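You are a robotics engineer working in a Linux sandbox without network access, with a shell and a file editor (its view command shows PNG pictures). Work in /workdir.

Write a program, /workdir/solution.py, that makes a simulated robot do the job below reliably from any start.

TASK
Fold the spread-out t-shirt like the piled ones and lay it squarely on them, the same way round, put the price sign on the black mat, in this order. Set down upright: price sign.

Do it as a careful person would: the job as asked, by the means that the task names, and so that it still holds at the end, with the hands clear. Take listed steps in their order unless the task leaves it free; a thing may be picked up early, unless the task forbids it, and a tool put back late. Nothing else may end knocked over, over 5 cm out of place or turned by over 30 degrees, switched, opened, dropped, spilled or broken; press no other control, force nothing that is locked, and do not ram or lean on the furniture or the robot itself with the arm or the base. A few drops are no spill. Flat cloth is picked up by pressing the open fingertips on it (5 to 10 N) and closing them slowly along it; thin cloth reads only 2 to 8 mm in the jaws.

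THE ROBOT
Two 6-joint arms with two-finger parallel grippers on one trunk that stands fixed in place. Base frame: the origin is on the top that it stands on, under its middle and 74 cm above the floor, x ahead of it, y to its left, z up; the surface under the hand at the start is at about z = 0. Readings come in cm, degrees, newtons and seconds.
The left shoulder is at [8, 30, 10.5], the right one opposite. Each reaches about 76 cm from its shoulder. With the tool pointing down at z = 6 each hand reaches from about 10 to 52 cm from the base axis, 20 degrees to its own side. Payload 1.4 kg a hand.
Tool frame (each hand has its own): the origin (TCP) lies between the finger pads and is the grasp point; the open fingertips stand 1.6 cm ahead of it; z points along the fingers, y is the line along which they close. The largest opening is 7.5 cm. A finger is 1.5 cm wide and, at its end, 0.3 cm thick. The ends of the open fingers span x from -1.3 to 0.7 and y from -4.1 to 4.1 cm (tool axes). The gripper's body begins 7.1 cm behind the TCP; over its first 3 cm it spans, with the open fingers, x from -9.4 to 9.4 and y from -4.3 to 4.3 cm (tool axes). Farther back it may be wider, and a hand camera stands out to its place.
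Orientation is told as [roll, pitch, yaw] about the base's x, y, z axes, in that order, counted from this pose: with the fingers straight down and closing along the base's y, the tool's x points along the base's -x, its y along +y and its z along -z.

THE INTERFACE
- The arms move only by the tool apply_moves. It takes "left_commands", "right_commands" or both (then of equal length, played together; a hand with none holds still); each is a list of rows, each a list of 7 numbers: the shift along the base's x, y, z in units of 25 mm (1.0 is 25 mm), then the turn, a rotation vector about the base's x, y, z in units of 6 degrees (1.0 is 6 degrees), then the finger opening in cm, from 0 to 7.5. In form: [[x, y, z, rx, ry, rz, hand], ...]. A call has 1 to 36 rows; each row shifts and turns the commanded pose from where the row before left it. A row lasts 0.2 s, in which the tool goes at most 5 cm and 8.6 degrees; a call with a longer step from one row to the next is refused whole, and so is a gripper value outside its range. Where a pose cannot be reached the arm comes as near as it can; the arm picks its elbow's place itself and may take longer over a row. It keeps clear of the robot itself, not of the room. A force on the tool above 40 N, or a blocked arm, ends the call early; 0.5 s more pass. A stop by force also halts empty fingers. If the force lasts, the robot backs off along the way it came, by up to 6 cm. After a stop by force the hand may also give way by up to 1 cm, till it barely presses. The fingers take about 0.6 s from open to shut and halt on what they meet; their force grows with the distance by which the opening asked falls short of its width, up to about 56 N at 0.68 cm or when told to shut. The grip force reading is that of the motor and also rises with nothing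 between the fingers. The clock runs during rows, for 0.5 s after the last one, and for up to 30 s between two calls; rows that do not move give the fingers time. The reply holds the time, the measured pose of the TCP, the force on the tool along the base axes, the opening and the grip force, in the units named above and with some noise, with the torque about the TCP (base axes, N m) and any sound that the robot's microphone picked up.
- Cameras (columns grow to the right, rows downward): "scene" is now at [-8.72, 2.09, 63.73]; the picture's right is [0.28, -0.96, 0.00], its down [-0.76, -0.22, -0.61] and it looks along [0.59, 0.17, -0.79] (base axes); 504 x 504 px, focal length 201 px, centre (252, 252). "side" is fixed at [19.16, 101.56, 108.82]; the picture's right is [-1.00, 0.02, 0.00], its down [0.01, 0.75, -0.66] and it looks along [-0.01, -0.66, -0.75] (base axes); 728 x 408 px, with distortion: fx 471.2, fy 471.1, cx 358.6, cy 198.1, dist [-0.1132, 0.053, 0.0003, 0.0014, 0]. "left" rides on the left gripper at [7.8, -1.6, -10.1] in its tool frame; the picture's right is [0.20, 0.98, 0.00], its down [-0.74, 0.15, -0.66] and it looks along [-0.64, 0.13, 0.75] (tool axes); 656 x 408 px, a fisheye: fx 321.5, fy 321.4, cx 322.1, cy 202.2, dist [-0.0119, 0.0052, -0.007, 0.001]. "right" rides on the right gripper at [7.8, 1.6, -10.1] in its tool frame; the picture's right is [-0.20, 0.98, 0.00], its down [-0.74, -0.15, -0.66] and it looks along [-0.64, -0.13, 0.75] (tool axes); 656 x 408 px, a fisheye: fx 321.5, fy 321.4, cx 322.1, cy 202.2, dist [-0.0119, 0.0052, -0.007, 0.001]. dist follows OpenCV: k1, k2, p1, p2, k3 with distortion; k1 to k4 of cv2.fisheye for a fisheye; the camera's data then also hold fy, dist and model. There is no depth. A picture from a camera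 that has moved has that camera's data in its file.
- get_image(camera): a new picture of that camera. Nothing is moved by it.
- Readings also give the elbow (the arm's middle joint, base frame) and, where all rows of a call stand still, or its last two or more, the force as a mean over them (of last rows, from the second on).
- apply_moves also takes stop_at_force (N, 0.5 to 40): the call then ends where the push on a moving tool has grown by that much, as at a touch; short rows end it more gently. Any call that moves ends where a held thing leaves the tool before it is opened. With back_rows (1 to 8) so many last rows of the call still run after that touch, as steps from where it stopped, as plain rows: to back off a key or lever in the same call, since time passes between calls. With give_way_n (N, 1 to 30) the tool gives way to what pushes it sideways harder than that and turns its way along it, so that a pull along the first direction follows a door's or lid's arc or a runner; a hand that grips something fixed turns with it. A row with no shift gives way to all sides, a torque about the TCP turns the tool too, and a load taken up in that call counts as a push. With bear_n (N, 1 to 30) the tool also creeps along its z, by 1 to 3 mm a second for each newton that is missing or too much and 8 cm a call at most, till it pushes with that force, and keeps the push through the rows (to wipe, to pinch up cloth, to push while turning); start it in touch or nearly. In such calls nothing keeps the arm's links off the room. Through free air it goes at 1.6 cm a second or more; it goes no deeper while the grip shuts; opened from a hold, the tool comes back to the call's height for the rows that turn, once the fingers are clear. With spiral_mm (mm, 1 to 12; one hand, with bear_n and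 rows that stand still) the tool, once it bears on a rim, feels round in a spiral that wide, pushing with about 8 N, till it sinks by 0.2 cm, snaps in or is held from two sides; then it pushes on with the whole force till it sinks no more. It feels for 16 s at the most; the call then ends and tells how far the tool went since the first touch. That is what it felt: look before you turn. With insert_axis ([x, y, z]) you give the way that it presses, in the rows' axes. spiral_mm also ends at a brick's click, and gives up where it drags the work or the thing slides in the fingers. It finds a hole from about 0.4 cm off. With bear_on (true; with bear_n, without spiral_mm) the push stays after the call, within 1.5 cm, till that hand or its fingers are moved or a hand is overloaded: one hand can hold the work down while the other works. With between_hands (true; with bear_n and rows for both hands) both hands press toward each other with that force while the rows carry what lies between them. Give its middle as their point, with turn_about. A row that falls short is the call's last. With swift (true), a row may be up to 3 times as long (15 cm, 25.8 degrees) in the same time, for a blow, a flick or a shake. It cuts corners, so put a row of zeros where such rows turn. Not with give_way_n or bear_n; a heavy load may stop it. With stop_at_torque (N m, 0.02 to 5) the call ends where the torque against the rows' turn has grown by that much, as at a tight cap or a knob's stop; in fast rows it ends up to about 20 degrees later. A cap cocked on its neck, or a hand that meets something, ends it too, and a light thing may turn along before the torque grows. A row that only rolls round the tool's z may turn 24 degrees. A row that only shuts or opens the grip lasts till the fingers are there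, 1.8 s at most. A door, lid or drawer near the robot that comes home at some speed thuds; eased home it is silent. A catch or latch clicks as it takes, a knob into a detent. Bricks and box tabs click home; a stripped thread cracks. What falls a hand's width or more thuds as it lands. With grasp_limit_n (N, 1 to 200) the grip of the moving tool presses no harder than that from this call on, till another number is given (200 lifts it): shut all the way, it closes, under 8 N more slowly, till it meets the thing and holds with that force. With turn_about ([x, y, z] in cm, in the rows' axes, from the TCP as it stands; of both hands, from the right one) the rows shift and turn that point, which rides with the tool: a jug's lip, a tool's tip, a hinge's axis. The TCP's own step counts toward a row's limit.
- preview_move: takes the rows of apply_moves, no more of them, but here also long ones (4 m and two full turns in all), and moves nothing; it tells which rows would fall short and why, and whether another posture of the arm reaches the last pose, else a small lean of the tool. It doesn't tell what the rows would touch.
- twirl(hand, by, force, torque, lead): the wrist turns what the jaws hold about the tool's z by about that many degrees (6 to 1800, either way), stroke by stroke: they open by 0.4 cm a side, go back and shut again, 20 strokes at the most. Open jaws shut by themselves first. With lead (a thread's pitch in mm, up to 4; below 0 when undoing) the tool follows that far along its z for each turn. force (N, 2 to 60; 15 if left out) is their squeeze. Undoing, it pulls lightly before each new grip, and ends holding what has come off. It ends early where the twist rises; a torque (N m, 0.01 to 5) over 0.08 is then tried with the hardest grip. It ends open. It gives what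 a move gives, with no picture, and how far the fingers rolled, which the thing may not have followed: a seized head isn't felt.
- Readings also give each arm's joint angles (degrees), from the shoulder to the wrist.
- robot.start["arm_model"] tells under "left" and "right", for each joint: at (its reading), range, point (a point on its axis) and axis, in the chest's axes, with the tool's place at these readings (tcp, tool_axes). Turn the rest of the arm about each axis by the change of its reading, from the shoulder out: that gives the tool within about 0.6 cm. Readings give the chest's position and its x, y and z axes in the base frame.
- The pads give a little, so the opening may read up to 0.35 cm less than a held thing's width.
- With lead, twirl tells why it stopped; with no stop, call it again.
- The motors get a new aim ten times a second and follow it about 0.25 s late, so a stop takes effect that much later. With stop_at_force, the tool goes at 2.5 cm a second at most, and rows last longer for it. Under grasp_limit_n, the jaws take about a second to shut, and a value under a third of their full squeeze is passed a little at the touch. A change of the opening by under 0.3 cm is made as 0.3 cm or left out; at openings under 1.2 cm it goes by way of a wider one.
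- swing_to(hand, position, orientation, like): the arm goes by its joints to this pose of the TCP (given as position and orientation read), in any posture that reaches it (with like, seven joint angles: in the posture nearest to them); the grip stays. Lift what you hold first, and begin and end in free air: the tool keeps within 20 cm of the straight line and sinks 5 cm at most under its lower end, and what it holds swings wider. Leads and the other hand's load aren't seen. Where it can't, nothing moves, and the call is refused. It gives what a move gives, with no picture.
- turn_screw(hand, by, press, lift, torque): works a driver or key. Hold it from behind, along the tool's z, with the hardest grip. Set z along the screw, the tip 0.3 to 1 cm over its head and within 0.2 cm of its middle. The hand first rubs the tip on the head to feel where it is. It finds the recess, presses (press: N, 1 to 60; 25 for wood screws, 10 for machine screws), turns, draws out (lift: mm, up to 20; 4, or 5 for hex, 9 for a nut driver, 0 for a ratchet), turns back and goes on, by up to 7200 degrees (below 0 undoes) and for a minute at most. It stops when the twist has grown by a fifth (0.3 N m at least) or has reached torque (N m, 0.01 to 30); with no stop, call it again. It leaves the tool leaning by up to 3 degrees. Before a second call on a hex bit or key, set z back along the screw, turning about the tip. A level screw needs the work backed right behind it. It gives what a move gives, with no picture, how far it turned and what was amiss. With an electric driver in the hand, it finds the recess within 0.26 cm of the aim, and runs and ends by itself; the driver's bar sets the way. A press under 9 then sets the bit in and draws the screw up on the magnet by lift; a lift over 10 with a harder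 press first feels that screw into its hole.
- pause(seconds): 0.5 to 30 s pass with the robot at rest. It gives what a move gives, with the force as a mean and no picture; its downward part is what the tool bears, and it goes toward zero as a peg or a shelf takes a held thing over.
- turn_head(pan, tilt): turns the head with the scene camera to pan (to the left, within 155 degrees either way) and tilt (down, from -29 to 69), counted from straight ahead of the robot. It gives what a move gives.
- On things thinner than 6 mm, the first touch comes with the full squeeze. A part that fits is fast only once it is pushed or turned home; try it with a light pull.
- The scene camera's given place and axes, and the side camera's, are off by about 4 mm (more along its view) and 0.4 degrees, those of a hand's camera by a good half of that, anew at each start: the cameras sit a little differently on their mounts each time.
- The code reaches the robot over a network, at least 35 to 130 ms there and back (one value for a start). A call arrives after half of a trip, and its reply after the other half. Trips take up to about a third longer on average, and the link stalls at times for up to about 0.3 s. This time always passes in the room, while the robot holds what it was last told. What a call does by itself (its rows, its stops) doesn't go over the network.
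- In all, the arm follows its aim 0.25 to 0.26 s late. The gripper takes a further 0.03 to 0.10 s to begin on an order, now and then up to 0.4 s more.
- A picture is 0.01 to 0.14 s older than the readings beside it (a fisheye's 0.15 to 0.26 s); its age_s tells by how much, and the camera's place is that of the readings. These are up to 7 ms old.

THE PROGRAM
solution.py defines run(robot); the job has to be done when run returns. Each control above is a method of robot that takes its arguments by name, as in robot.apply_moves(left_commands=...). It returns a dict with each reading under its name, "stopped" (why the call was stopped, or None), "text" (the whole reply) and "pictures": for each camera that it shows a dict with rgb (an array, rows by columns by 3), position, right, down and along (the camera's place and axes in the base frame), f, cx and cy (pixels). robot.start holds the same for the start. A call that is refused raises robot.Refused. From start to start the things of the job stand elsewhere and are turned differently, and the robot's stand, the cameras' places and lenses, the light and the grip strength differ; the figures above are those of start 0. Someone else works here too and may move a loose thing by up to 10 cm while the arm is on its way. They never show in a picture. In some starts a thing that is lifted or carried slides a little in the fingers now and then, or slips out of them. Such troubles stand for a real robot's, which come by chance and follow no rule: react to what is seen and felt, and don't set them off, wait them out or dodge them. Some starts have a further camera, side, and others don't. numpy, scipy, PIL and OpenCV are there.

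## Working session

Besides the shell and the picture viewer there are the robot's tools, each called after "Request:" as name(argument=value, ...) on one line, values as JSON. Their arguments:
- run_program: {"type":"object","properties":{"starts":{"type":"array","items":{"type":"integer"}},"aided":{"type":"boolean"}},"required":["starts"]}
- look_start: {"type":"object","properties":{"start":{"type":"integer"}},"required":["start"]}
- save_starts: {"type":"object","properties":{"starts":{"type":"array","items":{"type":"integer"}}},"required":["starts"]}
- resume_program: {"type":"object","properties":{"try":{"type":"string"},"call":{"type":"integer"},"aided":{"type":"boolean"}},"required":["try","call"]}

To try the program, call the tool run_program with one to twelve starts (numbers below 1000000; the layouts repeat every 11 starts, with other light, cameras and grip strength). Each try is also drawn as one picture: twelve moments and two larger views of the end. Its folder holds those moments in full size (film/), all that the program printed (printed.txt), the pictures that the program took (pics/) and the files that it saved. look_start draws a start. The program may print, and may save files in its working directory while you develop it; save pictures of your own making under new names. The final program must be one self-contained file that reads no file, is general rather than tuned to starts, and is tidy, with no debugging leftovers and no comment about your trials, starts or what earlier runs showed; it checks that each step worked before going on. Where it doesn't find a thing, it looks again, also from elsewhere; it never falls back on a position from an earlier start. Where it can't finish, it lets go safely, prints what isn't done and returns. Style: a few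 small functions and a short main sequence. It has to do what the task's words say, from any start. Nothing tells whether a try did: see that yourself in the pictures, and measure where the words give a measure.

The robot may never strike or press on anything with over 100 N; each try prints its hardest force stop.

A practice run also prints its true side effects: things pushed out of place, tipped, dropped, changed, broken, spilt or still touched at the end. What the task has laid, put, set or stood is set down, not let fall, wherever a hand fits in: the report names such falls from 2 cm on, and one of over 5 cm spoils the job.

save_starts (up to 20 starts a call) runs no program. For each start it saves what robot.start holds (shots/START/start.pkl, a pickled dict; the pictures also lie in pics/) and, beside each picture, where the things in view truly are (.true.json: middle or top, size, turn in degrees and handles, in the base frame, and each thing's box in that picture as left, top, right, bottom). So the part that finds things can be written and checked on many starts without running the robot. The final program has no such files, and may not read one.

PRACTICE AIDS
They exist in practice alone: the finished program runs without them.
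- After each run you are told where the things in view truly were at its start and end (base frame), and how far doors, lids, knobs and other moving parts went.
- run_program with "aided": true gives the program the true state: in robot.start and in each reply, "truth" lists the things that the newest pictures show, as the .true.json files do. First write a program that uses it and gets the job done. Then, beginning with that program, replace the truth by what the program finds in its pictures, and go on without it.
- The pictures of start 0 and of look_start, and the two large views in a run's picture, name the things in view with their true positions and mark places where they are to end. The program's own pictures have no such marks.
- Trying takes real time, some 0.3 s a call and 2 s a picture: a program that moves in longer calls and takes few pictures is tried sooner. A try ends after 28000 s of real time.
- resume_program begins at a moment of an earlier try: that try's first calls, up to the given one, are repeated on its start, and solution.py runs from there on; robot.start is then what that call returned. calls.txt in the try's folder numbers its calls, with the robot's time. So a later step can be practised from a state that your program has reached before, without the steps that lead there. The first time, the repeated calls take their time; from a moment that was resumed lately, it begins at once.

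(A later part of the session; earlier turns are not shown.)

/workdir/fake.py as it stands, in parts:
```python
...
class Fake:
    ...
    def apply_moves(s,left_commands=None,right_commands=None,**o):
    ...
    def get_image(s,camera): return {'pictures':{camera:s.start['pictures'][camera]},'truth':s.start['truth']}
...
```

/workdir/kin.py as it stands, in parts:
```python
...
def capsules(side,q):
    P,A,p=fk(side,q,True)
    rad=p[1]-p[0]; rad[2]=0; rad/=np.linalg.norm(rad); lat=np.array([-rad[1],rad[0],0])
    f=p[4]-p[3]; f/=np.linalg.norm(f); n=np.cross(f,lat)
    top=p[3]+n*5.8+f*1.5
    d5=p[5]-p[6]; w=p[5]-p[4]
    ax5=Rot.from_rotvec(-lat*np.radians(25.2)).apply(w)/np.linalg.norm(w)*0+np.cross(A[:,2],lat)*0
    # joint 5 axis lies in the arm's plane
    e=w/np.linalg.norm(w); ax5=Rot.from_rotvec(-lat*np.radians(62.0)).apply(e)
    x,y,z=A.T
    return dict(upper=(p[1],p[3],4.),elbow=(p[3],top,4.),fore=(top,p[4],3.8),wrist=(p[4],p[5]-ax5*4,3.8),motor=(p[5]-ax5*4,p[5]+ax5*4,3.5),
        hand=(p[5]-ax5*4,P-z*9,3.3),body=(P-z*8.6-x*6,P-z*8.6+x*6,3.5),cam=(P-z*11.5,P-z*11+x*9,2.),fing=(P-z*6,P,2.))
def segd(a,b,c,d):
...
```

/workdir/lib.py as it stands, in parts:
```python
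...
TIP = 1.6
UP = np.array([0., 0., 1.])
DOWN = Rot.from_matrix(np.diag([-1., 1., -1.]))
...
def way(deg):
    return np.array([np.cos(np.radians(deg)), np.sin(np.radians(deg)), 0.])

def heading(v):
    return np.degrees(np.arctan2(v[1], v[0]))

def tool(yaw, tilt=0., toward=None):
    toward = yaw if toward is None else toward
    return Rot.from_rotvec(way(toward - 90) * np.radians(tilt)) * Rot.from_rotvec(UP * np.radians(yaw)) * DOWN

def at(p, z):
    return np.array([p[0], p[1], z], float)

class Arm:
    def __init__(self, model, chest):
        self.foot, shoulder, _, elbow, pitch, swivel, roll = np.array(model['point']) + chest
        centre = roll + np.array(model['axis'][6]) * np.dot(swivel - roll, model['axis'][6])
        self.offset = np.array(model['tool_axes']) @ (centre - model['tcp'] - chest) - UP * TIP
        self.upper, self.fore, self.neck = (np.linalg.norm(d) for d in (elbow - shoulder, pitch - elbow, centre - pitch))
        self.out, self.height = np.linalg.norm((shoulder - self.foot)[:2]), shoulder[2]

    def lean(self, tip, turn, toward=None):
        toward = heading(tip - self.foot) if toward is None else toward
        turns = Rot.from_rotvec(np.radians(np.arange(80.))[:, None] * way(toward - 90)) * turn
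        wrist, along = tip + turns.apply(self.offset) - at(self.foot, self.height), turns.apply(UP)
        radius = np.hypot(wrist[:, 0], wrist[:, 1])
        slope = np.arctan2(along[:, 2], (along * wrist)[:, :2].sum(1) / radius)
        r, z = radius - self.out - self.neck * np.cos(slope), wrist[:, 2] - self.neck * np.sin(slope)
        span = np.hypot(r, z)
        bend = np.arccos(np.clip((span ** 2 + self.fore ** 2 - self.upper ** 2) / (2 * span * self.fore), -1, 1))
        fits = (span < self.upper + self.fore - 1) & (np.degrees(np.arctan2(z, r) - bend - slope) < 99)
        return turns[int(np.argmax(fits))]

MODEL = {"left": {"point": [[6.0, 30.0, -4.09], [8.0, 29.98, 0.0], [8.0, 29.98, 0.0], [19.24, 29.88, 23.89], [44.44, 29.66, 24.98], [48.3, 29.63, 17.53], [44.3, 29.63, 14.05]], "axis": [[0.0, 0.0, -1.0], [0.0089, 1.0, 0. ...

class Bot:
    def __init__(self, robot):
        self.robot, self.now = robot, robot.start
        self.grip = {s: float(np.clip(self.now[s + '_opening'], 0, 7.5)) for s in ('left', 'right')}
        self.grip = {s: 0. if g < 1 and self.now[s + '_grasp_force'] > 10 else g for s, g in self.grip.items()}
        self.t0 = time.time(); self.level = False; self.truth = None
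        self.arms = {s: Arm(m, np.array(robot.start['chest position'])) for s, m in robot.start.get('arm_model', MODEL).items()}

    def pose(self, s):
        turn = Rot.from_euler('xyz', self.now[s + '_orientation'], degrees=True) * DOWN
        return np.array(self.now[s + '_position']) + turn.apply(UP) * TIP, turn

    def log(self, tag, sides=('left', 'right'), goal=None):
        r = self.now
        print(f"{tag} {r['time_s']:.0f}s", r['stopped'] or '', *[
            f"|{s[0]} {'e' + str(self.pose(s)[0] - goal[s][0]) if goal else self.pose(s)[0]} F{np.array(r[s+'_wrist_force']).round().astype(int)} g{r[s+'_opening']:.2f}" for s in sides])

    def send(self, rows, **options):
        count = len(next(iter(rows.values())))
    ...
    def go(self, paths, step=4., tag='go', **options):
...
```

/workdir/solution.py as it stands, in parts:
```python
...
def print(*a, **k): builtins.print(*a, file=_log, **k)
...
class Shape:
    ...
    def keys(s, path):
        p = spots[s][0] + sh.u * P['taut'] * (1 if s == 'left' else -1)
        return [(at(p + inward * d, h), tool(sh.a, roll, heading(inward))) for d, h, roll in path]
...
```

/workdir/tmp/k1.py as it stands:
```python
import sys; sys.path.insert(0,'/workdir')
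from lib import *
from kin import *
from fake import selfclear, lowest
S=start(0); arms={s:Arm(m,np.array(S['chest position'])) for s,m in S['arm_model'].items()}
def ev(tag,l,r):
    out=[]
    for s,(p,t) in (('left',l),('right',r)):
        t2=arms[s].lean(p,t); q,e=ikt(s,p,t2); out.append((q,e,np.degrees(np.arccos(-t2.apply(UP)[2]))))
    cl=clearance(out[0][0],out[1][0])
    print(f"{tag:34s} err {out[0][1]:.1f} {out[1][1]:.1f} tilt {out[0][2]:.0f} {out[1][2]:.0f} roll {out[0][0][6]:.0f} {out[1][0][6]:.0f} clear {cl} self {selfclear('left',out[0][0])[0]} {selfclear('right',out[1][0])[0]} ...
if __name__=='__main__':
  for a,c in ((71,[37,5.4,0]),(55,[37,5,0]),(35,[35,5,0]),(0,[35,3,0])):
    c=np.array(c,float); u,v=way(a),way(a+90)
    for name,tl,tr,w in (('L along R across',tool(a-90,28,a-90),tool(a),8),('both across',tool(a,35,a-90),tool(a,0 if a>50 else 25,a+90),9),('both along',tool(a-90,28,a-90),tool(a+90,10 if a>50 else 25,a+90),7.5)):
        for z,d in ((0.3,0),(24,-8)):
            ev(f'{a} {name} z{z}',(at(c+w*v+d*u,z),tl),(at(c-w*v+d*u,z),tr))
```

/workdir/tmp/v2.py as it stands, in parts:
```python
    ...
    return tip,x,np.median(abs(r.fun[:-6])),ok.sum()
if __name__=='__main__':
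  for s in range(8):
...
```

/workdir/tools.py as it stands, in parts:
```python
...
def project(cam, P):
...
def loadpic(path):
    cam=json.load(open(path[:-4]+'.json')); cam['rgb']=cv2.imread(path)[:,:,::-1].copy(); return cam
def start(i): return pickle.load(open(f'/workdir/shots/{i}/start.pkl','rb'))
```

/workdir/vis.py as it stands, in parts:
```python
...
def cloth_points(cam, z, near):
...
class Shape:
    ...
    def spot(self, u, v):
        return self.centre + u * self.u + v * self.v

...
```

View /workdir/tmp/z.png

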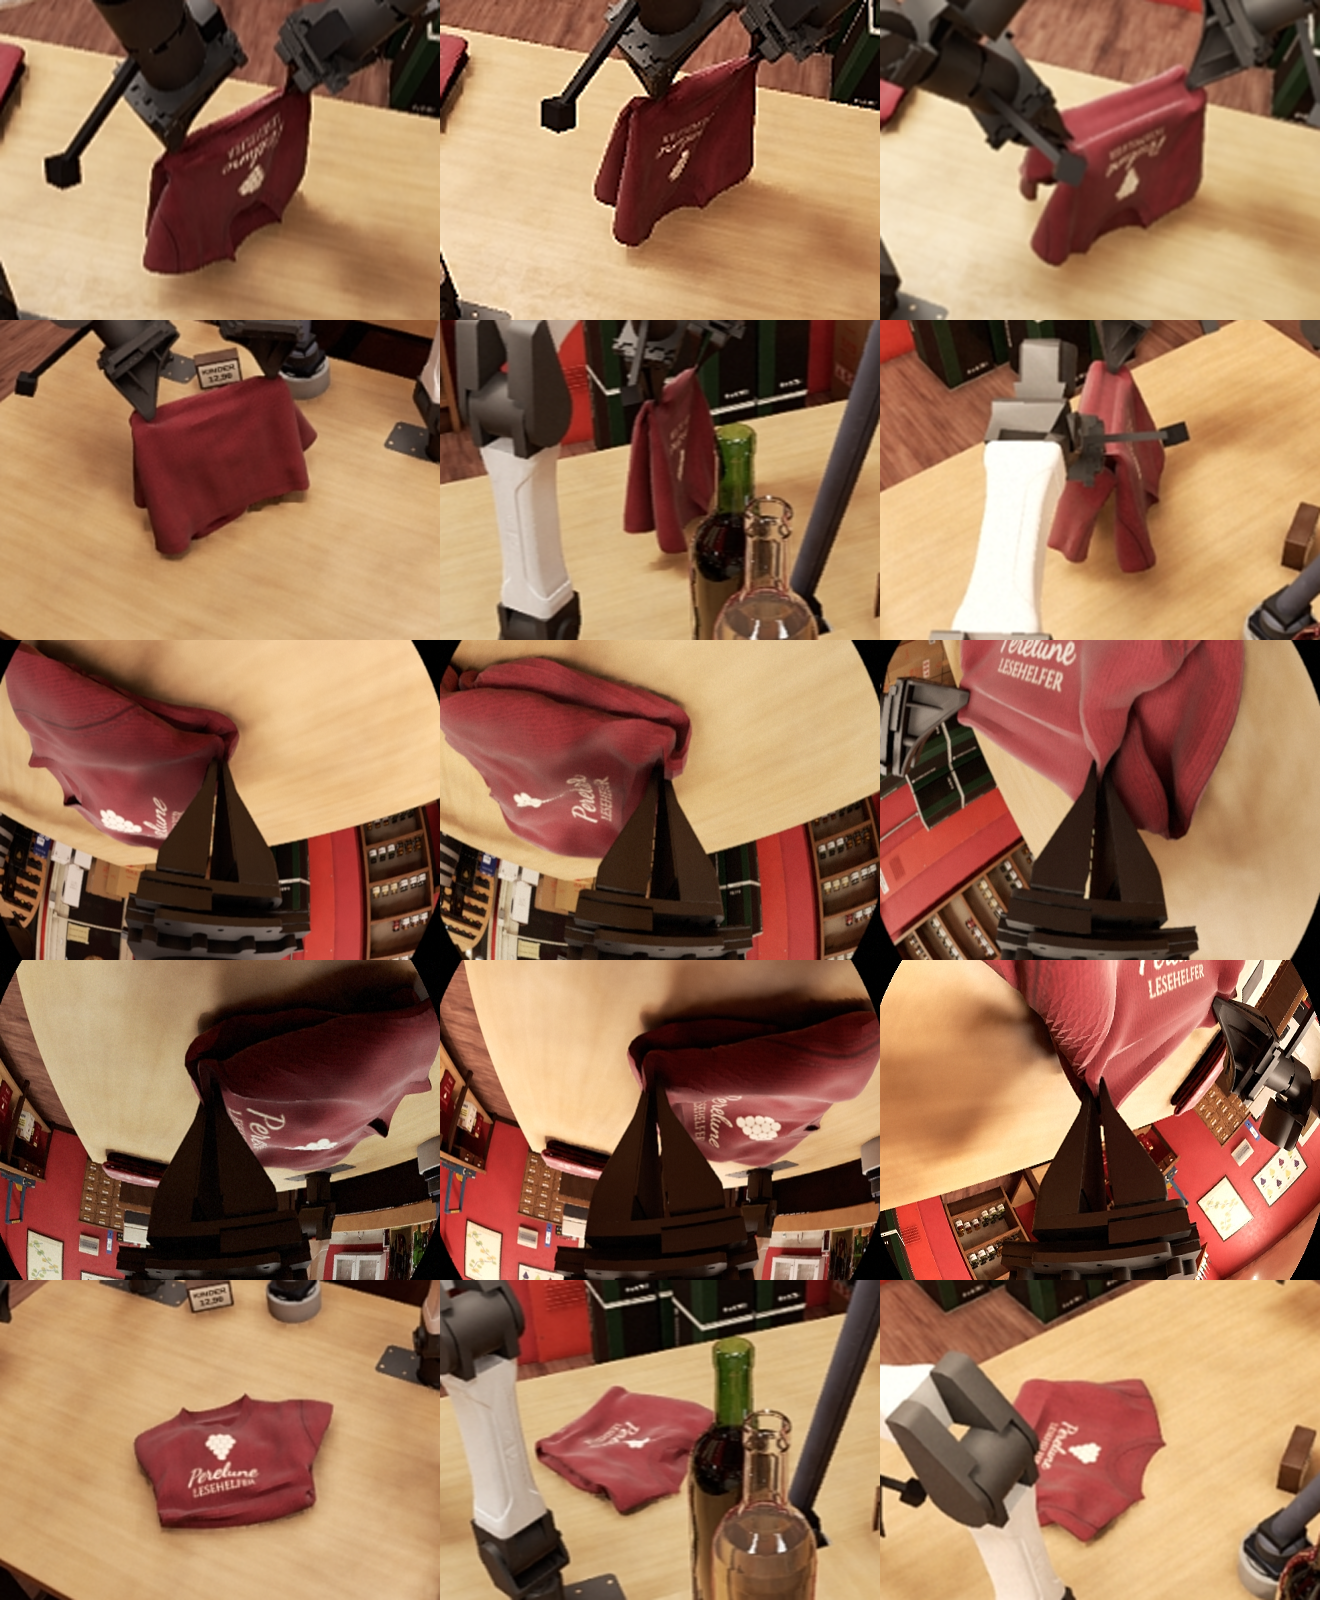

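```bash
cd /workdir && python3 - <<'E'
s=open('kin.py').read()
s=s.replace("body=(P-z*8.6-x*6,P-z*8.6+x*6,3.5),cam=(P-z*11.5,P-z*11+x*9,2.)","body=(P-z*8.6-x*6,P-z*8.6-x*1.5,3.5),cam=(P-z*11,P-z*10.1+x*7.8,1.8)")
open('kin.py','w').write(s)
E
cat > tmp/k2.py <<'E'
from k1 import *
for a,cs in ((80,([33,-12,0],[35,0,0],[37,14,0],[37,20,0])),):
    u,v=way(a),way(a+90)
    for name,yl,yr in (('Lout Rin',-90,-90),('Lin Rin',90,-90)):
      for tl,tr in ((25,10),(25,25)):
        for c,z in zip(cs,(0.3,.3,12,2)):
            c=np.array(c,float)
            ev(f'{name} {tl} {tr} y{c[1]} z{z}',(at(c+7.5*v,z),tool(a+yl,tl,a-90)),(at(c-7.5*v,z),tool(a+yr,tr,a+90)))
E
cd tmp && python3 k2.py | sed 's/np.float64//'
```

```text
Lout Rin 25 10 y-12.0 z0.3         err 0.0 0.0 tilt 25 10 roll 56 30 clear ((1.3), 'motor', 'upper') self 9.0 15.3 low 4.2 7.2
Lout Rin 25 10 y0.0 z0.3           err 0.0 0.0 tilt 25 7 roll 45 41 clear ((2.1), 'body', 'cam') self 8.9 15.3 low 4.2 7.6
Lout Rin 25 10 y14.0 z12           err 0.0 0.0 tilt 25 34 roll 23 51 clear ((3.0), 'body', 'cam') self 11.0 20.6 low 15.9 15.3
Lout Rin 25 10 y20.0 z2            err 0.0 0.0 tilt 25 34 roll 11 55 clear ((3.4), 'body', 'cam') self 5.8 22.0 low 5.9 5.4
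Lout Rin 25 25 y-12.0 z0.3         err 0.0 0.0 tilt 25 20 roll 56 25 clear ((-0.0), 'motor', 'upper') self 9.0 11.8 low 4.2 5.1
Lout Rin 25 25 y0.0 z0.3           err 0.0 0.0 tilt 25 18 roll 45 35 clear ((4.3), 'body', 'cam') self 8.9 13.5 low 4.2 5.5
Lout Rin 25 25 y14.0 z12           err 0.0 0.0 tilt 25 41 roll 23 45 clear ((6.1), 'body', 'cam') self 11.0 19.8 low 15.9 14.9
Lout Rin 25 25 y20.0 z2            err 0.0 0.0 tilt 25 43 roll 11 50 clear ((6.6), 'body', 'cam') self 5.8 22.3 low 5.9 5.0
Lin Rin 25 10 y-12.0 z0.3          err 0.0 0.0 tilt 25 10 roll -114 30 clear ((2.8), 'motor', 'upper') self 9.4 15.3 low 4.2 7.2
Lin Rin 25 10 y0.0 z0.3            err 1.3 0.0 tilt 25 7 roll -118 41 clear ((3.6), 'cam', 'cam') self 8.5 15.3 low 4.1 7.6
Lin Rin 25 10 y14.0 z12            err 5.3 0.0 tilt 25 34 roll -118 51 clear ((6.2), 'cam', 'cam') self 11.6 20.6 low 15.0 15.3
Lin Rin 25 10 y20.0 z2             err 7.1 0.0 tilt 25 34 roll -118 55 clear ((7.3), 'cam', 'cam') self 5.2 22.0 low 4.5 5.4
Lin Rin 25 25 y-12.0 z0.3          err 0.0 0.0 tilt 25 20 roll -114 25 clear ((2.8), 'motor', 'upper') self 9.4 11.8 low 4.2 5.1
Lin Rin 25 25 y0.0 z0.3            err 1.3 0.0 tilt 25 18 roll -118 35 clear ((5.6), 'cam', 'cam') self 8.5 13.5 low 4.1 5.5
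Lin Rin 25 25 y14.0 z12            err 5.3 0.0 tilt 25 41 roll -118 45 clear ((8.9), 'cam', 'cam') self 11.6 19.8 low 15.0 14.9
Lin Rin 25 25 y20.0 z2             err 7.1 0.0 tilt 25 43 roll -118 50 clear ((10.1), 'cam', 'cam') self 5.2 22.3 low 4.5 5.0
```

```bash
cd /workdir && cat > e5.py <<'E'
def run(robot):
    b = Bot(robot)
    r = robot.preview_move(right_commands=[[0, 0, 0, 0, 0, 0, 5]]); print({k: v for k, v in r.items() if k != 'pictures'})
    b.go({'right': [(at([30, -33], 1), tool(0), 4.5)]}, 3.)
    r = robot.apply_moves(right_commands=[[0, 0, 0, 0, 0, 0, 4.5]] * 5, bear_n=6); print(r['text']); print(r.keys())
    r = robot.preview_move(right_commands=[[0, 0, 0, 0, 0, 0, 5]]); print(r['text'])
    r = robot.preview_move(right_commands=[[20, 0, 0, 0, 0, 0, 5]]); print(r['text'])
E
cat lib.py e5.py > solution.py
```

```text
(no output)
```

Request:
resume_program(try="005_start3", call=43)

```text
start 3: the program ran to its end; ended at 60 s after 5 calls; force stops 0; side effects: none; picture: runs/008_start3/film.png
truly, at the start (base frame, cm): red t-shirt middle [35.4, 11.7, 0.2], its own corners (two of the hem, then the upper outer ends) [[59.7, -3.3, 0.2], [57.3, 29.9, 0.2], [22.2, 36.0, 0.3], [25.8, -14.3, 0.3]], the middle of its top edge [15.2, 10.2, 0.2], 100% lying open; price sign middle [2.1, -13.1, 3.0], turned -128.0 degrees; black mat top [21.0, 47.0, 0.2], turned 90.0 degrees; folded red t-shirt middle [44.2, 52.2, 3.1], turned 91.0 degrees; folded red t-shirt middle [43.1, 52.9, 1.0], turned 89.0 degrees
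truly, at the end (base frame, cm): red t-shirt middle [37.3, 4.9, 0.7], its own corners (two of the hem, then the upper outer ends) [[49.5, 24.1, 0.2], [41.5, 27.4, 0.2], [37.6, -6.9, 0.5], [32.6, -3.6, 0.1]], the middle of its top edge [30.3, -13.3, 0.2], 55% lying open; price sign middle [2.1, -13.1, 3.0], turned -128.0 degrees; black mat top [21.0, 47.0, 0.2], turned 90.0 degrees; folded red t-shirt middle [44.2, 52.2, 3.1], turned 91.0 degrees; folded red t-shirt middle [43.1, 52.9, 1.0], turned 89.0 degrees
{'stopped': None, 'text': 'every row is in reach', 'every row is in reach': ''}
go 58s  |r e[-0.6  0.6  0.1] F[4 1 0] g4.53
time_s: 59.4
left_position: [29.53, 41.77, 14.36]
left_orientation: [-0.3, -0.3, 30.2]
left_wrist_force: [-4.5, -2.6, -2.4]
left_mean force: [-3.6, -3.16, -2.7]
left_wrist_torque: [-0.06, -0.06, 0.07]
left_opening: 2.04
left_grasp_force: 0.1
left_joint angles: [-27.3, 7.4, 0.0, 92.4, 79.8, 89.7, 2.9]
left_elbow: [10.8, 32.48, 36.69]
right_position: [30.14, -32.42, 1.63]
right_orientation: [1.1, 0.2, 1.7]
right_wrist_force: [0.6, 0.8, 3.4]
right_mean force: [2.19, 0.29, 1.3]
right_wrist_torque: [-0.04, 0.01, 0.08]
right_opening: 4.53
right_grasp_force: 0.1
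right_joint angles: [-5.2, 8.8, 0.0, 120.7, 50.8, 88.9, -6.9]
right_elbow: [11.98, -30.5, 36.6]
right joints allow a turn about the tool's z of: [130.0, -120.0]
chest position: [-0.0, 0.0, 10.5]
chest axes: [[1.0, 0.0, 0.0], [0.0, 1.0, 0.0], [0.0, 0.0, 1.0]]
head pan, tilt: [21.2, 64.6]
dict_keys(['stopped', 'text', 'time_s', 'left_position', 'left_orientation', 'left_wrist_force', 'left_mean force', 'left_wrist_torque', 'left_opening', 'left_grasp_force', 'left_joint angles', 'left_elbow', 'right_position', 'right_orientation', 'right_wrist_force', 'right_mean force', 'right_wrist_torque', 'right_opening', 'right_grasp_force', 'right_joint angles', 'right_elbow', "right joints allow a turn about the tool's z of", 'chest position', 'chest axes', 'head pan, tilt', 'pictures'])
every row is in reach
right hand would fall short: row 1 (row 1: joint 4 at its end (1 is at the shoulder); short by 27.6 cm and 0.0 degrees; no clear posture reaches the last pose from here)
```

```bash
cd /workdir && python3 - <<'E'
s=open('lib.py').read()
model=[l for l in s.splitlines() if l.startswith('MODEL')][0]
head=s[:s.index('class Arm:')]
new=head+model+'''

class Arm:
    def __init__(self, model, chest):
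        self.foot, shoulder, _, elbow, pitch, swivel, roll = np.array(model['point']) + chest
        centre = roll + np.array(model['axis'][6]) * np.dot(swivel - roll, model['axis'][6])
        self.offset = np.array(model['tool_axes']) @ (centre - model['tcp'] - chest) - UP * TIP
        self.upper, self.fore, self.neck = (np.linalg.norm(d) for d in (elbow - shoulder, pitch - elbow, centre - pitch))
        self.out, self.height = np.linalg.norm((shoulder - self.foot)[:2]), shoulder[2]

    def lean(self, tip, turn):
        turns = Rot.from_rotvec(np.radians(np.arange(80.))[:, None] * way(heading(tip - self.foot) - 90)) * turn
        wrist, along = tip + turns.apply(self.offset) - at(self.foot, self.height), turns.apply(UP)
        radius = np.hypot(wrist[:, 0], wrist[:, 1])
        slope = np.arctan2(along[:, 2], (along * wrist)[:, :2].sum(1) / radius)
        r, z = radius - self.out - self.neck * np.cos(slope), wrist[:, 2] - self.neck * np.sin(slope)
        span = np.hypot(r, z)
        bend = np.arccos(np.clip((span ** 2 + self.fore ** 2 - self.upper ** 2) / (2 * span * self.fore), -1, 1))
        fits = (span < self.upper + self.fore - 1) & (np.degrees(np.arctan2(z, r) - bend - slope) < 98)
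        return turns[int(np.argmax(fits))]

class Bot:
    def __init__(self, robot):
        self.robot, self.now, self.truth = robot, robot.start, None
        self.arms = {s: Arm(m, np.array(robot.start['chest position'])) for s, m in robot.start.get('arm_model', MODEL).items()}
        self.aim = {s: self.pose(s) for s in self.arms}
        self.grip = {s: float(np.clip(self.now[s + '_opening'], 0, 7.5)) for s in self.arms}
        self.grip = {s: 0. if g < 1 and self.now[s + '_grasp_force'] > 10 else g for s, g in self.grip.items()}

    def pose(self, s):
        turn = Rot.from_euler('xyz', self.now[s + '_orientation'], degrees=True) * DOWN
        return np.array(self.now[s + '_position']) + turn.apply(UP) * TIP, turn

    def log(self, tag, sides, goal=None):
        r = self.now
        print(f"{tag} {r['time_s']:.0f}s", r['stopped'] or '', *[
            f"|{s[0]} {self.pose(s)[0]}" + (f" e{self.pose(s)[0] - goal[s][0]} r{np.degrees((self.pose(s)[1] * self.aim[s][1].inv()).as_rotvec()).round().astype(int)}" if goal else '') + f" F{np.array(r[s+'_wrist_force']).round().astype(int)} g{r[s+'_opening']:.2f}" for s in sides])

    def send(self, rows, **options):
        if 'bear_n' in options:
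            options['insert_axis'] = [0, 0, -1]
        count = len(next(iter(rows.values())))
        for part in np.array_split(np.arange(count), -(-count // 36)):
            self.now = self.robot.apply_moves(**{s + '_commands': np.array(r, float)[part].tolist() for s, r in rows.items()}, **options)
            notes = [l for l in self.now['text'].splitlines() if not l.startswith(('time_s', 'left_', 'right_', 'chest', 'head pan', 'left joints', 'right joints'))]
            for line in notes:
                print('      note:', line[:300])
            self.grip.update({s: r[part[-1]][6] for s, r in rows.items()})
            if self.now['stopped'] or notes:
                self.aim.update({s: self.pose(s) for s in rows})
                return False
        if 'bear_n' in options:
            self.aim.update({s: (at(self.aim[s][0], self.pose(s)[0][2] - 1), self.aim[s][1]) for s in rows})
        return True

    def go(self, paths, step=4., tag='go', fine=False, **options):
        rows = {s: [] for s in paths}
        last = {s: self.aim[s] + (self.grip[s],) for s in paths}
        slack = {s: self.aim[s][0] - self.pose(s)[0] if fine else 0 for s in paths}
        for i in range(len(next(iter(paths.values())))):
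            goal = {s: (p[i][0] + slack[s], p[i][1], p[i][2] if len(p[i]) > 2 else last[s][2]) for s, p in paths.items()}
            for n in range(max(1, int(max(np.linalg.norm(goal[s][0] - last[s][0]) for s in paths) / step)), 200):
                new, ends, worst = {s: [] for s in paths}, dict(self.aim), 0
                for s in paths:
                    swing = (goal[s][1] * last[s][1].inv()).as_rotvec()
                    for k in np.arange(1, n + 1) / n:
                        tip = last[s][0] + (goal[s][0] - last[s][0]) * k
                        turn = self.arms[s].lean(tip, Rot.from_rotvec(swing * k) * last[s][1])
                        shift = tip - ends[s][0] - (turn.apply(UP) - ends[s][1].apply(UP)) * TIP
                        twist = np.degrees((turn * ends[s][1].inv()).as_rotvec())
                        new[s].append([*shift / 2.5, *twist / 6, goal[s][2]])
                        ends[s] = tip, turn
                        worst = max(worst, np.linalg.norm(shift) / step, np.linalg.norm(twist) / 8.5)
                        if worst > 1: break
                if worst <= 1:
                    break
            else:
                raise RuntimeError('no path')
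            for s in paths:
                rows[s] += new[s]
            last, self.aim = goal, ends
        done = self.send(rows, **options)
        self.log(tag, paths, {s: p[-1] for s, p in paths.items()})
        return done

    def snap(self, *cameras):
        out = {}
        for c in cameras:
            try:
                reply = self.robot.get_image(camera=c)
                out[c], self.truth = reply['pictures'][c], reply.get('truth')
            except self.robot.Refused:
                pass
        return out
'''
open('lib.py','w').write(new)
E
cat > steps.py <<'E'
HOME = {'left': (np.array([28., 42, 12]), tool(30)), 'right': (np.array([34., -33, 12]), tool(20))}
FAKE = False
def look(b, a, fake, z=.3):
    b.go({s: [HOME[s]] for s in HOME}, 4.9, 'away')
    cam = b.snap('scene')['scene']
    sh = Shape(cloth_points(cam, z, np.array([35, 8, 0])), a)
    if FAKE:
        sh.centre, sh.a, sh.length, sh.width = at(fake[0], 0), *fake[1:]; sh.u, sh.v = way(sh.a), way(sh.a + 90)
    print(sh, [(t['neck'], t['top_z'], t['own_corners'][:2]) for t in b.truth or [] if t['name'] == 'red t-shirt'])
    return sh
def pinch(b, spots, width, force, z=0., fast=True):
    b.go({s: [(at(p, z + 7), t, width), (at(p, z + 3.5), t)] for s, (p, t) in spots.items()}, 4.9, 'hover')
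    b.snap(*spots)
    b.go({s: [(at(p, z + .8), t)] for s, (p, t) in spots.items()}, 1.5, 'touch', fine=True)
    grips = [width] * 5 + list(np.arange(width - .5, 1.3, -.5)) + [0, 0, 0]
    b.send({s: [[0, 0, -.001 * fast, 0, 0, 0, g] for g in grips] for s in spots}, bear_n=force)
    b.log('pinch', spots)
    b.snap(*spots)
def release(b, sides, out):
    b.go({s: [(p + UP * .1, t, 2.5), (p + UP * .2, t), (p + out + UP * 2, t), (p + out + UP * 7, t)] for s in sides for p, t in [b.aim[s]]}, 3., 'off')
def drape(b, sh, side, flap, drag, P):
    inward = -side * sh.v; w = side * (sh.width / 2 - flap)
    spots = {'right': (sh.spot(4.3 - sh.length / 2, w), tool(sh.a)), 'left': (sh.spot(sh.length / 2 - 2.5, w), tool(sh.a))}
    pinch(b, spots, P['width'], 6, fast=P['fast'])
    def keys(s, path):
        p = spots[s][0] + sh.u * P['taut'] * (1 if s == 'left' else -1)
        return [(at(p + inward * d, h), tool(sh.a, roll, heading(inward))) for d, h, roll in path]
    H = P['H']; far = side < 0
    b.go({s: keys(s, [(2, 4, 0), (H - 4, H, -8 if far else 22)]) for s in spots}, 3., 'lift')
    roll = 0 if far else 15
    b.go({s: keys(s, [(H - 7, H - 6.5, 0 if far else 20), (6 - drag, 4.5, roll), (P['width'] / 2 - 1 - drag, 1.5, roll)]) for s in spots}, 2., 'lay')
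    release(b, spots, -inward)
def half(b, sh, P):
    w = sh.width / 2 - P['inset']; a = sh.a
    def spots(c, z, w, k=0):
        return {'left': (at(c + w * way(a + 90), z), tool(a - 90, 25, a - 90)), 'right': (at(c - w * way(a + 90), z), tool(a - 90, 25, a + 90))}
    c = sh.spot(P['bias'], 0)
    pinch(b, spots(c, 0, w), P['hw'], P['hf'], fast=P['fast'])
    w += P['htaut']; h = P['h']
    def path(*keys):
        return {s: [spots(c + d * sh.u, z, w, 1)[s] for d, z in keys] for s in HOME}
    b.go(path((0, 5), (-P['back'], h)), 3., 'lift')
    b.snap('scene')
    e = P['end']
    b.go(path((e - 17, h - 1.5), (e - 7, h / 2), (e, 2.)), 2.5, 'lay')
    b.snap('left', 'right')
    release(b, HOME, sh.u * 1.5)
E
cat > e5.py <<'E'
def run(robot):
    b = Bot(robot)
    P = dict(width=4.5, taut=.4, drag=1.5, inset=2.2, hw=4.5, hf=6, htaut=.3, fast=True, bias=1.2, h=17, back=4, end=18)
    sh = look(b, 72, ((37.6, 5.3), 72.5, 43.2, 18.8), 1.)
    half(b, sh, P)
    sh = look(b, 72, ((37.6, 5.3), 72.5, 43.2, 18.8), 1.5)
    b.snap('side')
E
cat lib.py vis.py steps.py e5.py > solution.py && python3 - <<'E' | cut -c1-150
import solution, fake
solution.FAKE=True
solution.run(fake.Fake(3,True))
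E
```

```text
    ok  4 rows err 0.0 right 3 | arms 52.2 upper upper 0 | self 8.3 cam upper left 3 | low 18.9
away 1s  |l [28. 42. 12.] e[0. 0. 0.] r[0 0 0] F[0 1 1] g7.50 |r [ 34. -33.  12.] e[ 0. -0.  0.] r[0 0 0] F[0 0 0] g7.50
<[37.6  5.3] a=72.5 43.2x18.8> [([15.2, 10.2, 0.2], 0.9, [[59.7, -3.3, 0.2], [57.3, 29.9, 0.2]])]
    ok  10 rows err 0.0 right 9 | arms 4.3 body cam 9 | self 7.4 cam upper left 2 | low 7.4
hover 4s  |l [31.1  8.6  3.5] e[-0. -0. -0.] r[0 0 0] F[0 1 1] g4.50 |r [44.8  4.3  3.5] e[ 0. -0.  0.] r[0 0 0] F[0 0 0] g4.50
    ok  2 rows err 0.0 right 1 | arms 4.3 body cam 0 | self 14.7 cam upper left 0 | low 4.7
touch 5s  |l [31.1  8.6  0.8] e[ 0.  0. -0.] r[0 0 0] F[0 1 1] g4.50 |r [44.8  4.3  0.8] e[ 0.  0. -0.] r[0 0 0] F[0 0 0] g4.50
    ok  14 rows err 0.0 right 13 | arms 4.3 body cam 0 | self 14.8 cam upper left 0 | low 4.7
pinch 8s  |l [31.1  8.6  0.8] F[0 1 1] g0.30 |r [44.8  4.3  0.8] F[0 0 0] g0.30
    ok  7 rows err 0.0 right 6 | arms 4.5 body cam 0 | self 13.7 cam upper right 6 | low 7.3
lift 10s  |l [29.6  4.9 18. ] e[-0. -0.  1.] r[0 0 0] F[0 1 1] g0.30 |r [43.9  0.4 18. ] e[ 0. -0.  1.] r[0 0 0] F[0 0 0] g0.30
    ok  12 rows err 0.0 right 11 | arms 4.9 body cam 0 | self 10.6 cam upper left 9 | low 2.9
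lay 13s  |l [36.2 25.9  3. ] e[-0. -0.  1.] r[0 0 0] F[0 1 1] g0.30 |r [50.5 21.4  3. ] e[ 0. -0.  1.] r[0 0 0] F[0 0 0] g0.30
    ok  5 rows err 0.0 right 4 | arms 9.4 body cam 0 | self 11.0 cam upper left 0 | low 2.8
off 15s  |l [36.7 27.3 10. ] e[-0. -0.  1.] r[0 0 0] F[0 1 1] g2.50 |r [51.  22.8 10. ] e[ 0. -0.  1.] r[0 0 0] F[0 0 0] g2.50
    ok  12 rows err 0.0 right 11 | arms 14.2 body fing 0 | self 8.2 cam upper left 11 | low 9.0
away 18s  |l [28. 42. 13.] e[ 0. -0.  1.] r[0 0 0] F[0 1 1] g2.50 |r [ 34. -33.  13.] e[ 0. -0.  1.] r[0 0 0] F[0 0 0] g2.50
<[37.6  5.3] a=72.5 43.2x18.8> [([15.2, 10.2, 0.2], 0.9, [[59.7, -3.3, 0.2], [57.3, 29.9, 0.2]])]
```

```bash
cd /workdir && python3 - <<'E'
s=open('steps.py').read()
s=s.replace("'right': (at(c - w * way(a + 90), z), tool(a - 90, 25, a + 90))}","'right': (at(c - w * way(a + 90), z), tool(a + 90, 18, a + 90))}").replace("tool(a - 90, 25, a - 90)","tool(a - 90, 28, a - 90)")
s+='''def slide(b, sh, C, A, grips, z0=.5):
    c, a = sh.centre, sh.a
    def spots(c, a, z):
        return {s: (at(c + du * way(a) + dv * way(a + 90), z), tool(a)) for s, (du, dv) in grips.items()}
    b.go({s: [(at(p, 9), t, 6.), (at(p, z0), t)] for s, (p, t) in spots(c, a, 0).items()}, 4.5, 'down')
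    b.send({s: [[0] * 6 + [6.]] * 4 for s in grips}, bear_n=3)
    z = {s: b.aim[s][0][2] for s in grips}
    b.go({s: [spots(c + (C - c) * k, a + (A - a) * k, z[s])[s] for k in np.linspace(0, 1, 9)[1:]] for s in grips}, 4., 'spin', bear_n=3)
    b.go({s: [(at(p, 8), t)] for s in grips for p, t in [b.aim[s]]}, 4., 'up')
'''
open('steps.py','w').write(s)
E
cat > e5.py <<'E'
def run(robot):
    b = Bot(robot)
    P = dict(width=4.5, taut=.4, drag=1.5, inset=2.2, hw=4.5, hf=6, htaut=.3, fast=True, bias=1.2, h=17, back=5, end=16)
    sh = look(b, 72, ((37.6, 5.3), 72.5, 43.2, 18.8), 1.)
    slide(b, sh, np.array([32., 9, 0]), 40, {'left': (13, 3), 'right': (-13, -3)}, 1.)
    sh = look(b, 42, ((32, 9), 42, 43.2, 18.8), 1.)
    half(b, sh, P)
    sh = look(b, 42, ((37.6, 5.3), 72.5, 43.2, 18.8), 1.5)
    b.snap('side')
E
cat lib.py vis.py steps.py e5.py > solution.py && python3 - <<'E' | grep -v "|l \["
import solution, fake
solution.FAKE=True
solution.run(fake.Fake(3,True))
E
```

```text
    ok  4 rows err 0.0 right 3 | arms 52.2 upper upper 0 | self 8.3 cam upper left 3 | low 18.9
<[37.6  5.3] a=72.5 43.2x18.8> [([15.2, 10.2, 0.2], 0.9, [[59.7, -3.3, 0.2], [57.3, 29.9, 0.2]])]
    ok  9 rows err 0.0 right 8 | arms 8.4 cam body 6 | self 8.9 cam upper left 0 | low 9.7
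    ok  4 rows err 0 | arms 8.4 cam body 0 | self 99 | low 99.0
    ok  8 rows err 0.0 right 7 | arms 4.5 cam motor 7 | self 13.0 cam mastfoot right 7 | low 9.7
    ok  2 rows err 0.0 right 1 | arms 4.5 cam motor 0 | self 12.4 cam upper right 1 | low 13.7
    ok  7 rows err 0.0 right 6 | arms 11.6 cam motor 0 | self 8.2 cam upper left 6 | low 18.3
<[32.  9.] a=42.0 43.2x18.8> [([15.2, 10.2, 0.2], 0.9, [[59.7, -3.3, 0.2], [57.3, 29.9, 0.2]])]
    ok  16 rows err 0.0 right 15 | arms 4.3 body body 15 | self 6.1 cam upper left 8 | low 7.8
    ok  3 rows err 0.0 right 2 | arms 4.3 body body 0 | self 7.1 cam upper left 0 | low 4.1
    ok  14 rows err 0.0 right 13 | arms 4.3 body body 0 | self 7.5 cam upper left 0 | low 4.0
    ok  7 rows err 0.0 right 6 | arms 4.6 body body 0 | self 7.0 cam upper left 0 | low 6.7
    ok  11 rows err 0.0 right 10 | arms 5.4 body body 0 | self 9.6 cam upper left 0 | low 5.4
    ok  5 rows err 0.0 right 4 | arms 6.5 body body 0 | self 18.3 cam upper left 0 | low 5.5
    ok  15 rows err 0.0 right 14 | arms 10.4 body body 0 | self 8.2 cam upper left 14 | low 11.5
<[37.6  5.3] a=72.5 43.2x18.8> [([15.2, 10.2, 0.2], 0.9, [[59.7, -3.3, 0.2], [57.3, 29.9, 0.2]])]
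```

```bash
cd /workdir && sed -i "s/{'left': (13, 3), 'right': (-13, -3)}/{'left': (14.5, 3), 'right': (-14, -3)}/" e5.py && cat lib.py vis.py steps.py e5.py > solution.py
```

```text
(no output)
```

Request:
resume_program(try="005_start3", call=43, aided=true)

```text
start 3: the program ran to its end; ended at 91 s after 24 calls; force stops 0; side effects: none; picture: runs/009_start3/film.png
truly, at the start (base frame, cm): red t-shirt middle [35.4, 11.7, 0.2], its own corners (two of the hem, then the upper outer ends) [[59.7, -3.3, 0.2], [57.3, 29.9, 0.2], [22.2, 36.0, 0.3], [25.8, -14.3, 0.3]], the middle of its top edge [15.2, 10.2, 0.2], 100% lying open; price sign middle [2.1, -13.1, 3.0], turned -128.0 degrees; black mat top [21.0, 47.0, 0.2], turned 90.0 degrees; folded red t-shirt middle [44.2, 52.2, 3.1], turned 91.0 degrees; folded red t-shirt middle [43.1, 52.9, 1.0], turned 89.0 degrees
truly, at the end (base frame, cm): red t-shirt middle [39.2, 15.0, 1.4], its own corners (two of the hem, then the upper outer ends) [[44.6, 11.1, 0.1], [36.2, 16.7, 0.1], [36.8, 10.1, 1.3], [36.3, 10.0, 0.2]], the middle of its top edge [30.3, 8.0, 0.2], 31% lying open; price sign middle [2.1, -13.1, 3.0], turned -128.0 degrees; black mat top [21.0, 47.0, 0.2], turned 90.0 degrees; folded red t-shirt middle [44.2, 52.2, 3.1], turned 91.0 degrees; folded red t-shirt middle [43.1, 52.9, 1.0], turned 89.0 degrees
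away 57s  |l [27.8 42.  11.8] e[-0.2  0.  -0.2] r[-1  2 -1] F[4 2 2] g2.04 |r [ 33.8 -32.9  12.5] e[-0.2  0.1  0.5] r[0 0 0] F[-2  0  0] g2.04
<[37.1  5.4] a=72.5 42.9x18.5> [([30.3, -13.3, 0.2], 2.3, [[49.5, 24.1, 0.2], [41.5, 27.4, 0.2]])]
down 60s  |l [37.4 20.8  1.5] e[-1.2  0.7  0.5] r[ 0  3 -3] F[0 1 2] g6.03 |r [34.8 -8.7  1.7] e[-0.9  0.2  0.7] r[-1  3  0] F[ 0 -1  2] g6.03
spin 63s  |l [40.2 21.2  0.2] e[-1.   0.6  0.3] r[-1  1  0] F[-6  2  6] g6.03 |r [23.7 -2.3  0.7] e[ 0.5 -0.   0.7] r[-1  1  3] F[6 3 8] g6.00
up 64s  |l [41.2 20.9  6.7] e[ 0.   0.3 -1.3] r[ 0  1 -1] F[ 0  1 -3] g6.03 |r [23.4 -1.5  7. ] e[ 0.2  0.8 -1. ] r[1 1 1] F[ 0  0 -3] g6.03
away 66s  |l [28.  42.1 11.2] e[ 0.   0.1 -0.8] r[ 0  1 -1] F[5 1 1] g6.03 |r [ 33.5 -32.4  12.1] e[-0.5  0.6  0.1] r[1 1 0] F[-6  0 -4] g6.03
<[32.4  7. ] a=45.0 42.9x18.9> [([16.8, -4.6, 0.2], 2.4, [[52.3, 18.6, 0.2], [45.9, 26.4, 0.2]])]
hover 70s  |l [27.1 14.   3.3] e[-1.   1.  -0.2] r[ 2  1 -1] F[1 0 2] g4.53 |r [38.1  2.8  4.7] e[-0.3  0.   1.2] r[-2  0  0] F[-1  0  2] g4.53
touch 72s  |l [28.9 12.4  1.2] e[ 0.8 -0.6  0.4] r[ 1 -1 -1] F[1 1 3] g4.53 |r [38.5  3.1  0.9] e[0.1 0.3 0.1] r[-1 -1  1] F[0 1 3] g4.53
pinch 80s  |l [29.9 11.6  1. ] F[-1  0  8] g0.72 |r [39.   3.6  0.8] F[4 2 9] g0.72
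lift 82s  |l [24.4  9.8 16.6] e[ 0.   0.1 -0.4] r[ 0 -2 -2] F[-1  4 -3] g0.69 |r [35.2 -0.3 15.5] e[ 0.1  0.7 -1.5] r[-2  0  0] F[4 5 4] g0.69
lay 85s  |l [39. 25.  2.] e[-0.2  0.5  0. ] r[ 2 -1 -1] F[ 0 -1  1] g0.69 |r [49.4 14.1  2.4] e[-0.5  0.3  0.4] r[-1  0  0] F[1 0 3] g0.69
off 87s  |l [40.2 26.1  7.7] e[-0.1  0.5 -1.3] r[ 2 -1 -1] F[ 0 -1 -3] g2.49 |r [50.5 15.2  5.8] e[-0.5  0.3 -3.2] r[-3  2  0] F[ 0  0 -2] g2.49
away 91s  |l [27.7 42.3 11.3] e[-0.3  0.3 -0.7] r[ 0  0 -3] F[-4 -4 -3] g2.49 |r [ 34.1 -32.5  10.6] e[ 0.1  0.5 -1.4] r[2 1 2] F[-1  0 -1] g2.49
<[37.3 13.2] a=48.6 22.3x20.6> [([30.3, 8.0, 0.2], 3.9, [[44.6, 11.1, 0.1], [36.2, 16.7, 0.1]])]
```

```bash
cd /workdir && cat > crops.py <<'E'
import sys, glob, os
from tools import *
def crop(q, at=(36,12,2), rad=24, size=(480,340)):
    im=cv2.imread(q); cam=loadpic(q)
    if 'scene' in q or 'side' in q:
        u,v=project(cam,at); r=cam['f']*rad/np.linalg.norm(np.array(cam['position'])-at)
        im=cv2.getRectSubPix(im,(int(2*r*size[0]/size[1]*.8),int(1.6*r)),(float(u),float(v)))
    im=cv2.resize(im,size,interpolation=cv2.INTER_CUBIC); cv2.putText(im,q.split('/')[1][-6:]+' '+os.path.basename(q)[:-4],(4,14),0,.5,(0,255,255),1)
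    return im
def grid(ims,cols=4,out='tmp/z.png'):
    while len(ims)%cols: ims.append(ims[0]*0)
    cv2.imwrite(out,np.vstack([np.hstack(ims[i:i+cols]) for i in range(0,len(ims),cols)]))
def pics(d): return sorted(glob.glob(glob.glob(f'runs/{d}')[0]+'/pics/*.png'))
if __name__=='__main__':
    p=pics(sys.argv[1]); at=eval(sys.argv[3]) if len(sys.argv)>3 else (36,12,2)
    grid([crop(p[int(i)],at) for i in sys.argv[2].split(',')],3)
E
python3 crops.py 009_start3 -10,-7,-6,-5,-4,-3,-2,-1
```

```text
(no output)
```

View /workdir/tmp/z.png

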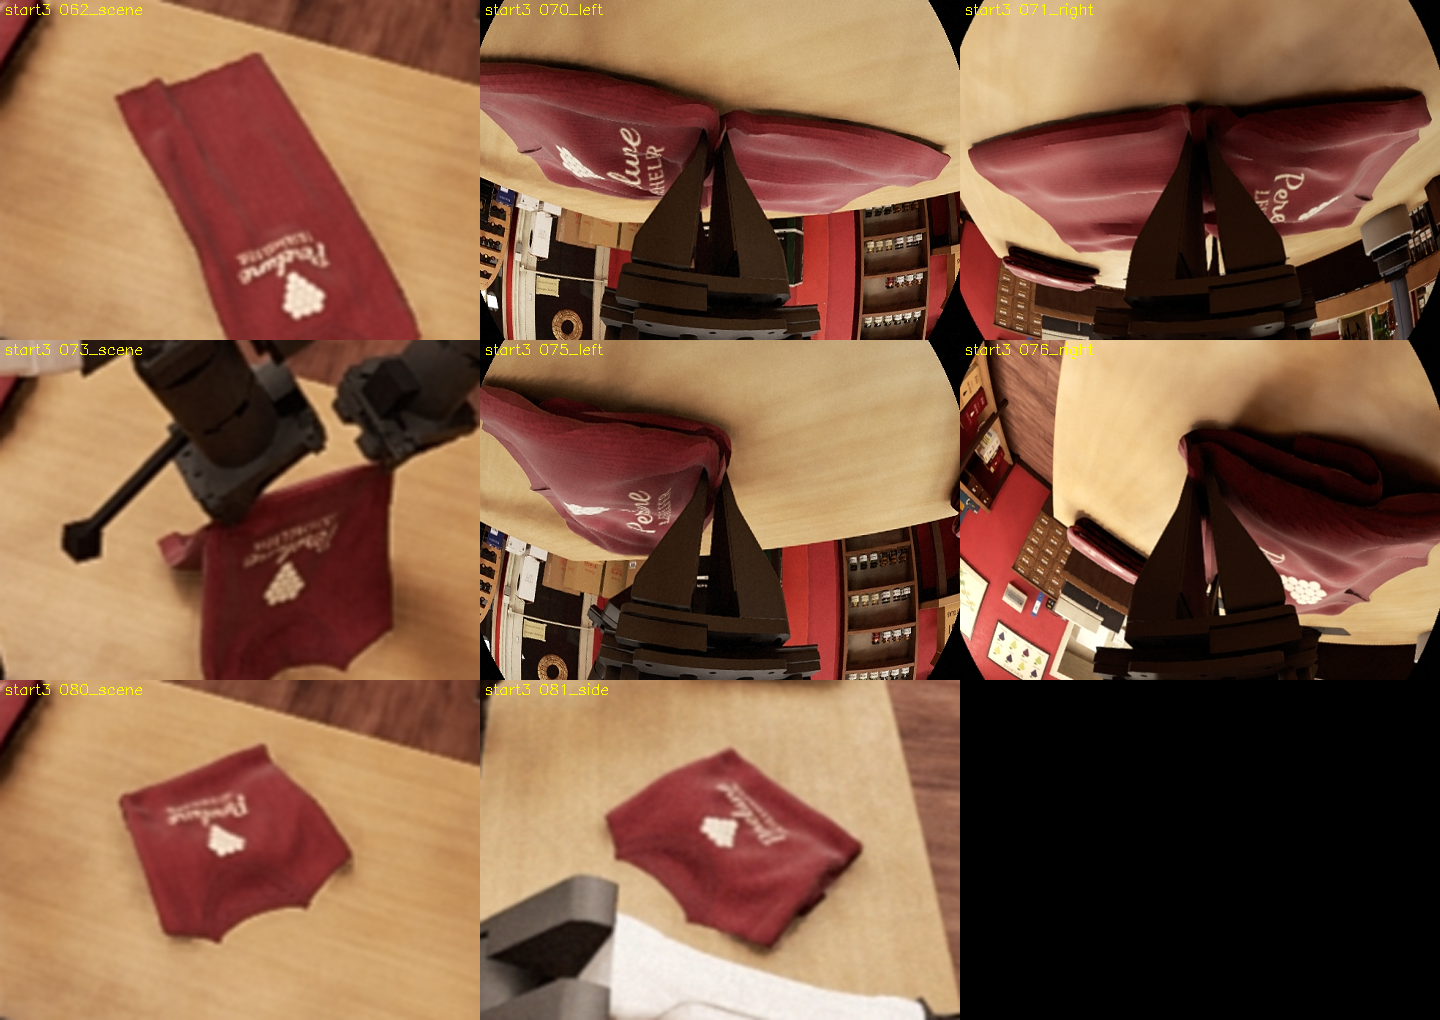

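```bash
cd /workdir && tail -4 runs/009_start3/calls.txt && cat > e6.py <<'E'
PILE = np.array([44., 52.3, 0])
def view(b):
    b.go({'left': [(at(b.aim['left'][0], 14), b.aim['left'][1], 7.5), (at([38, 52], 24), tool(0, 20))]}, 4.9, 'view')
    b.snap('left')
    b.go({'left': [(at([14, 58], 14), tool(70))]}, 4.9, 'aside')
    b.snap('scene', 'side')
    print([t for t in b.truth if 'shirt' in t['name']])
def run(robot):
    b = Bot(robot)
    sh = look(b, 45, ((37.3, 13.2), 47, 22.3, 20.6), 1.5)
    C = np.array([44, 27., 0]); c, a = sh.centre, sh.a
    b.go({'left': [(at(c, 10), tool(a), 7.5), (at(c, 2.5), tool(a))]}, 4.5, 'down')
    b.send({'left': [[0] * 6 + [7.5]] * 4}, bear_n=3)
    z = b.aim['left'][0][2]
    b.go({'left': [(at(C, z), tool(-3))]}, 2., 'slide', bear_n=3)
    b.go({'left': [(at(C, 9), tool(0))]}, 4., 'up')
    b.go({'left': [(at([14, 58], 14), tool(70))]}, 4.9, 'aside')
    cam = b.snap('scene')['scene']; pts = cloth_points(cam, 1.5, C)
    sh = Shape(pts[pts[:, 1] < 40], 0) if not FAKE else sh
    if FAKE: sh.centre, sh.a, sh.u, sh.v = C, 0, way(0), way(90)
    print(sh)
    p = sh.spot(0, sh.width / 2 - 2); T = tool(sh.a, 10, sh.a - 90)
    pinch(b, {'left': (p, T)}, 6.5, 7, z=1.)
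    b.go({'left': [(at(p, 8.5), tool(0))]}, 2., 'lift'); b.snap('left', 'scene', 'side')
    b.go({'left': [(at([44, 46], 8.5), tool(0))]}, 1.5, 'drag'); b.snap('left', 'side')
    b.go({'left': [(at([44, 52], 7.5), tool(0))]}, 1.5, 'drag'); b.snap('left', 'side')
    b.go({'left': [(at([44, 52.3 + sh.width / 2 - 2], 6), tool(0))]}, 1.5, 'drag'); b.snap('left')
    release(b, ['left'], way(90))
    view(b)
E
cat lib.py vis.py steps.py e6.py > solution.py && python3 - <<'E' | grep -v "|l \[" | cut -c1-150
import solution, fake
solution.FAKE=True
solution.run(fake.Fake(3,False))
E
```

```text
64 87.0 s apply_moves
65 90.6 s apply_moves
66 90.7 s get_image
67 90.8 s get_image
<[37.3 13.2] a=47.0 22.3x20.6> [([15.2, 10.2, 0.2], 0.9, [[59.7, -3.3, 0.2], [57.3, 29.9, 0.2]])]
<[44. 27.] a=0.0 22.3x20.6>
[{'name': 'red t-shirt', 'centre': [35.4, 11.7, 0.2], 'corners': [[25.8, -14.3, 0.3], [59.7, -3.3, 0.2], [57.3, 29.9, 0.2], [22.2, 36.0, 0.3]], 'top_z
```

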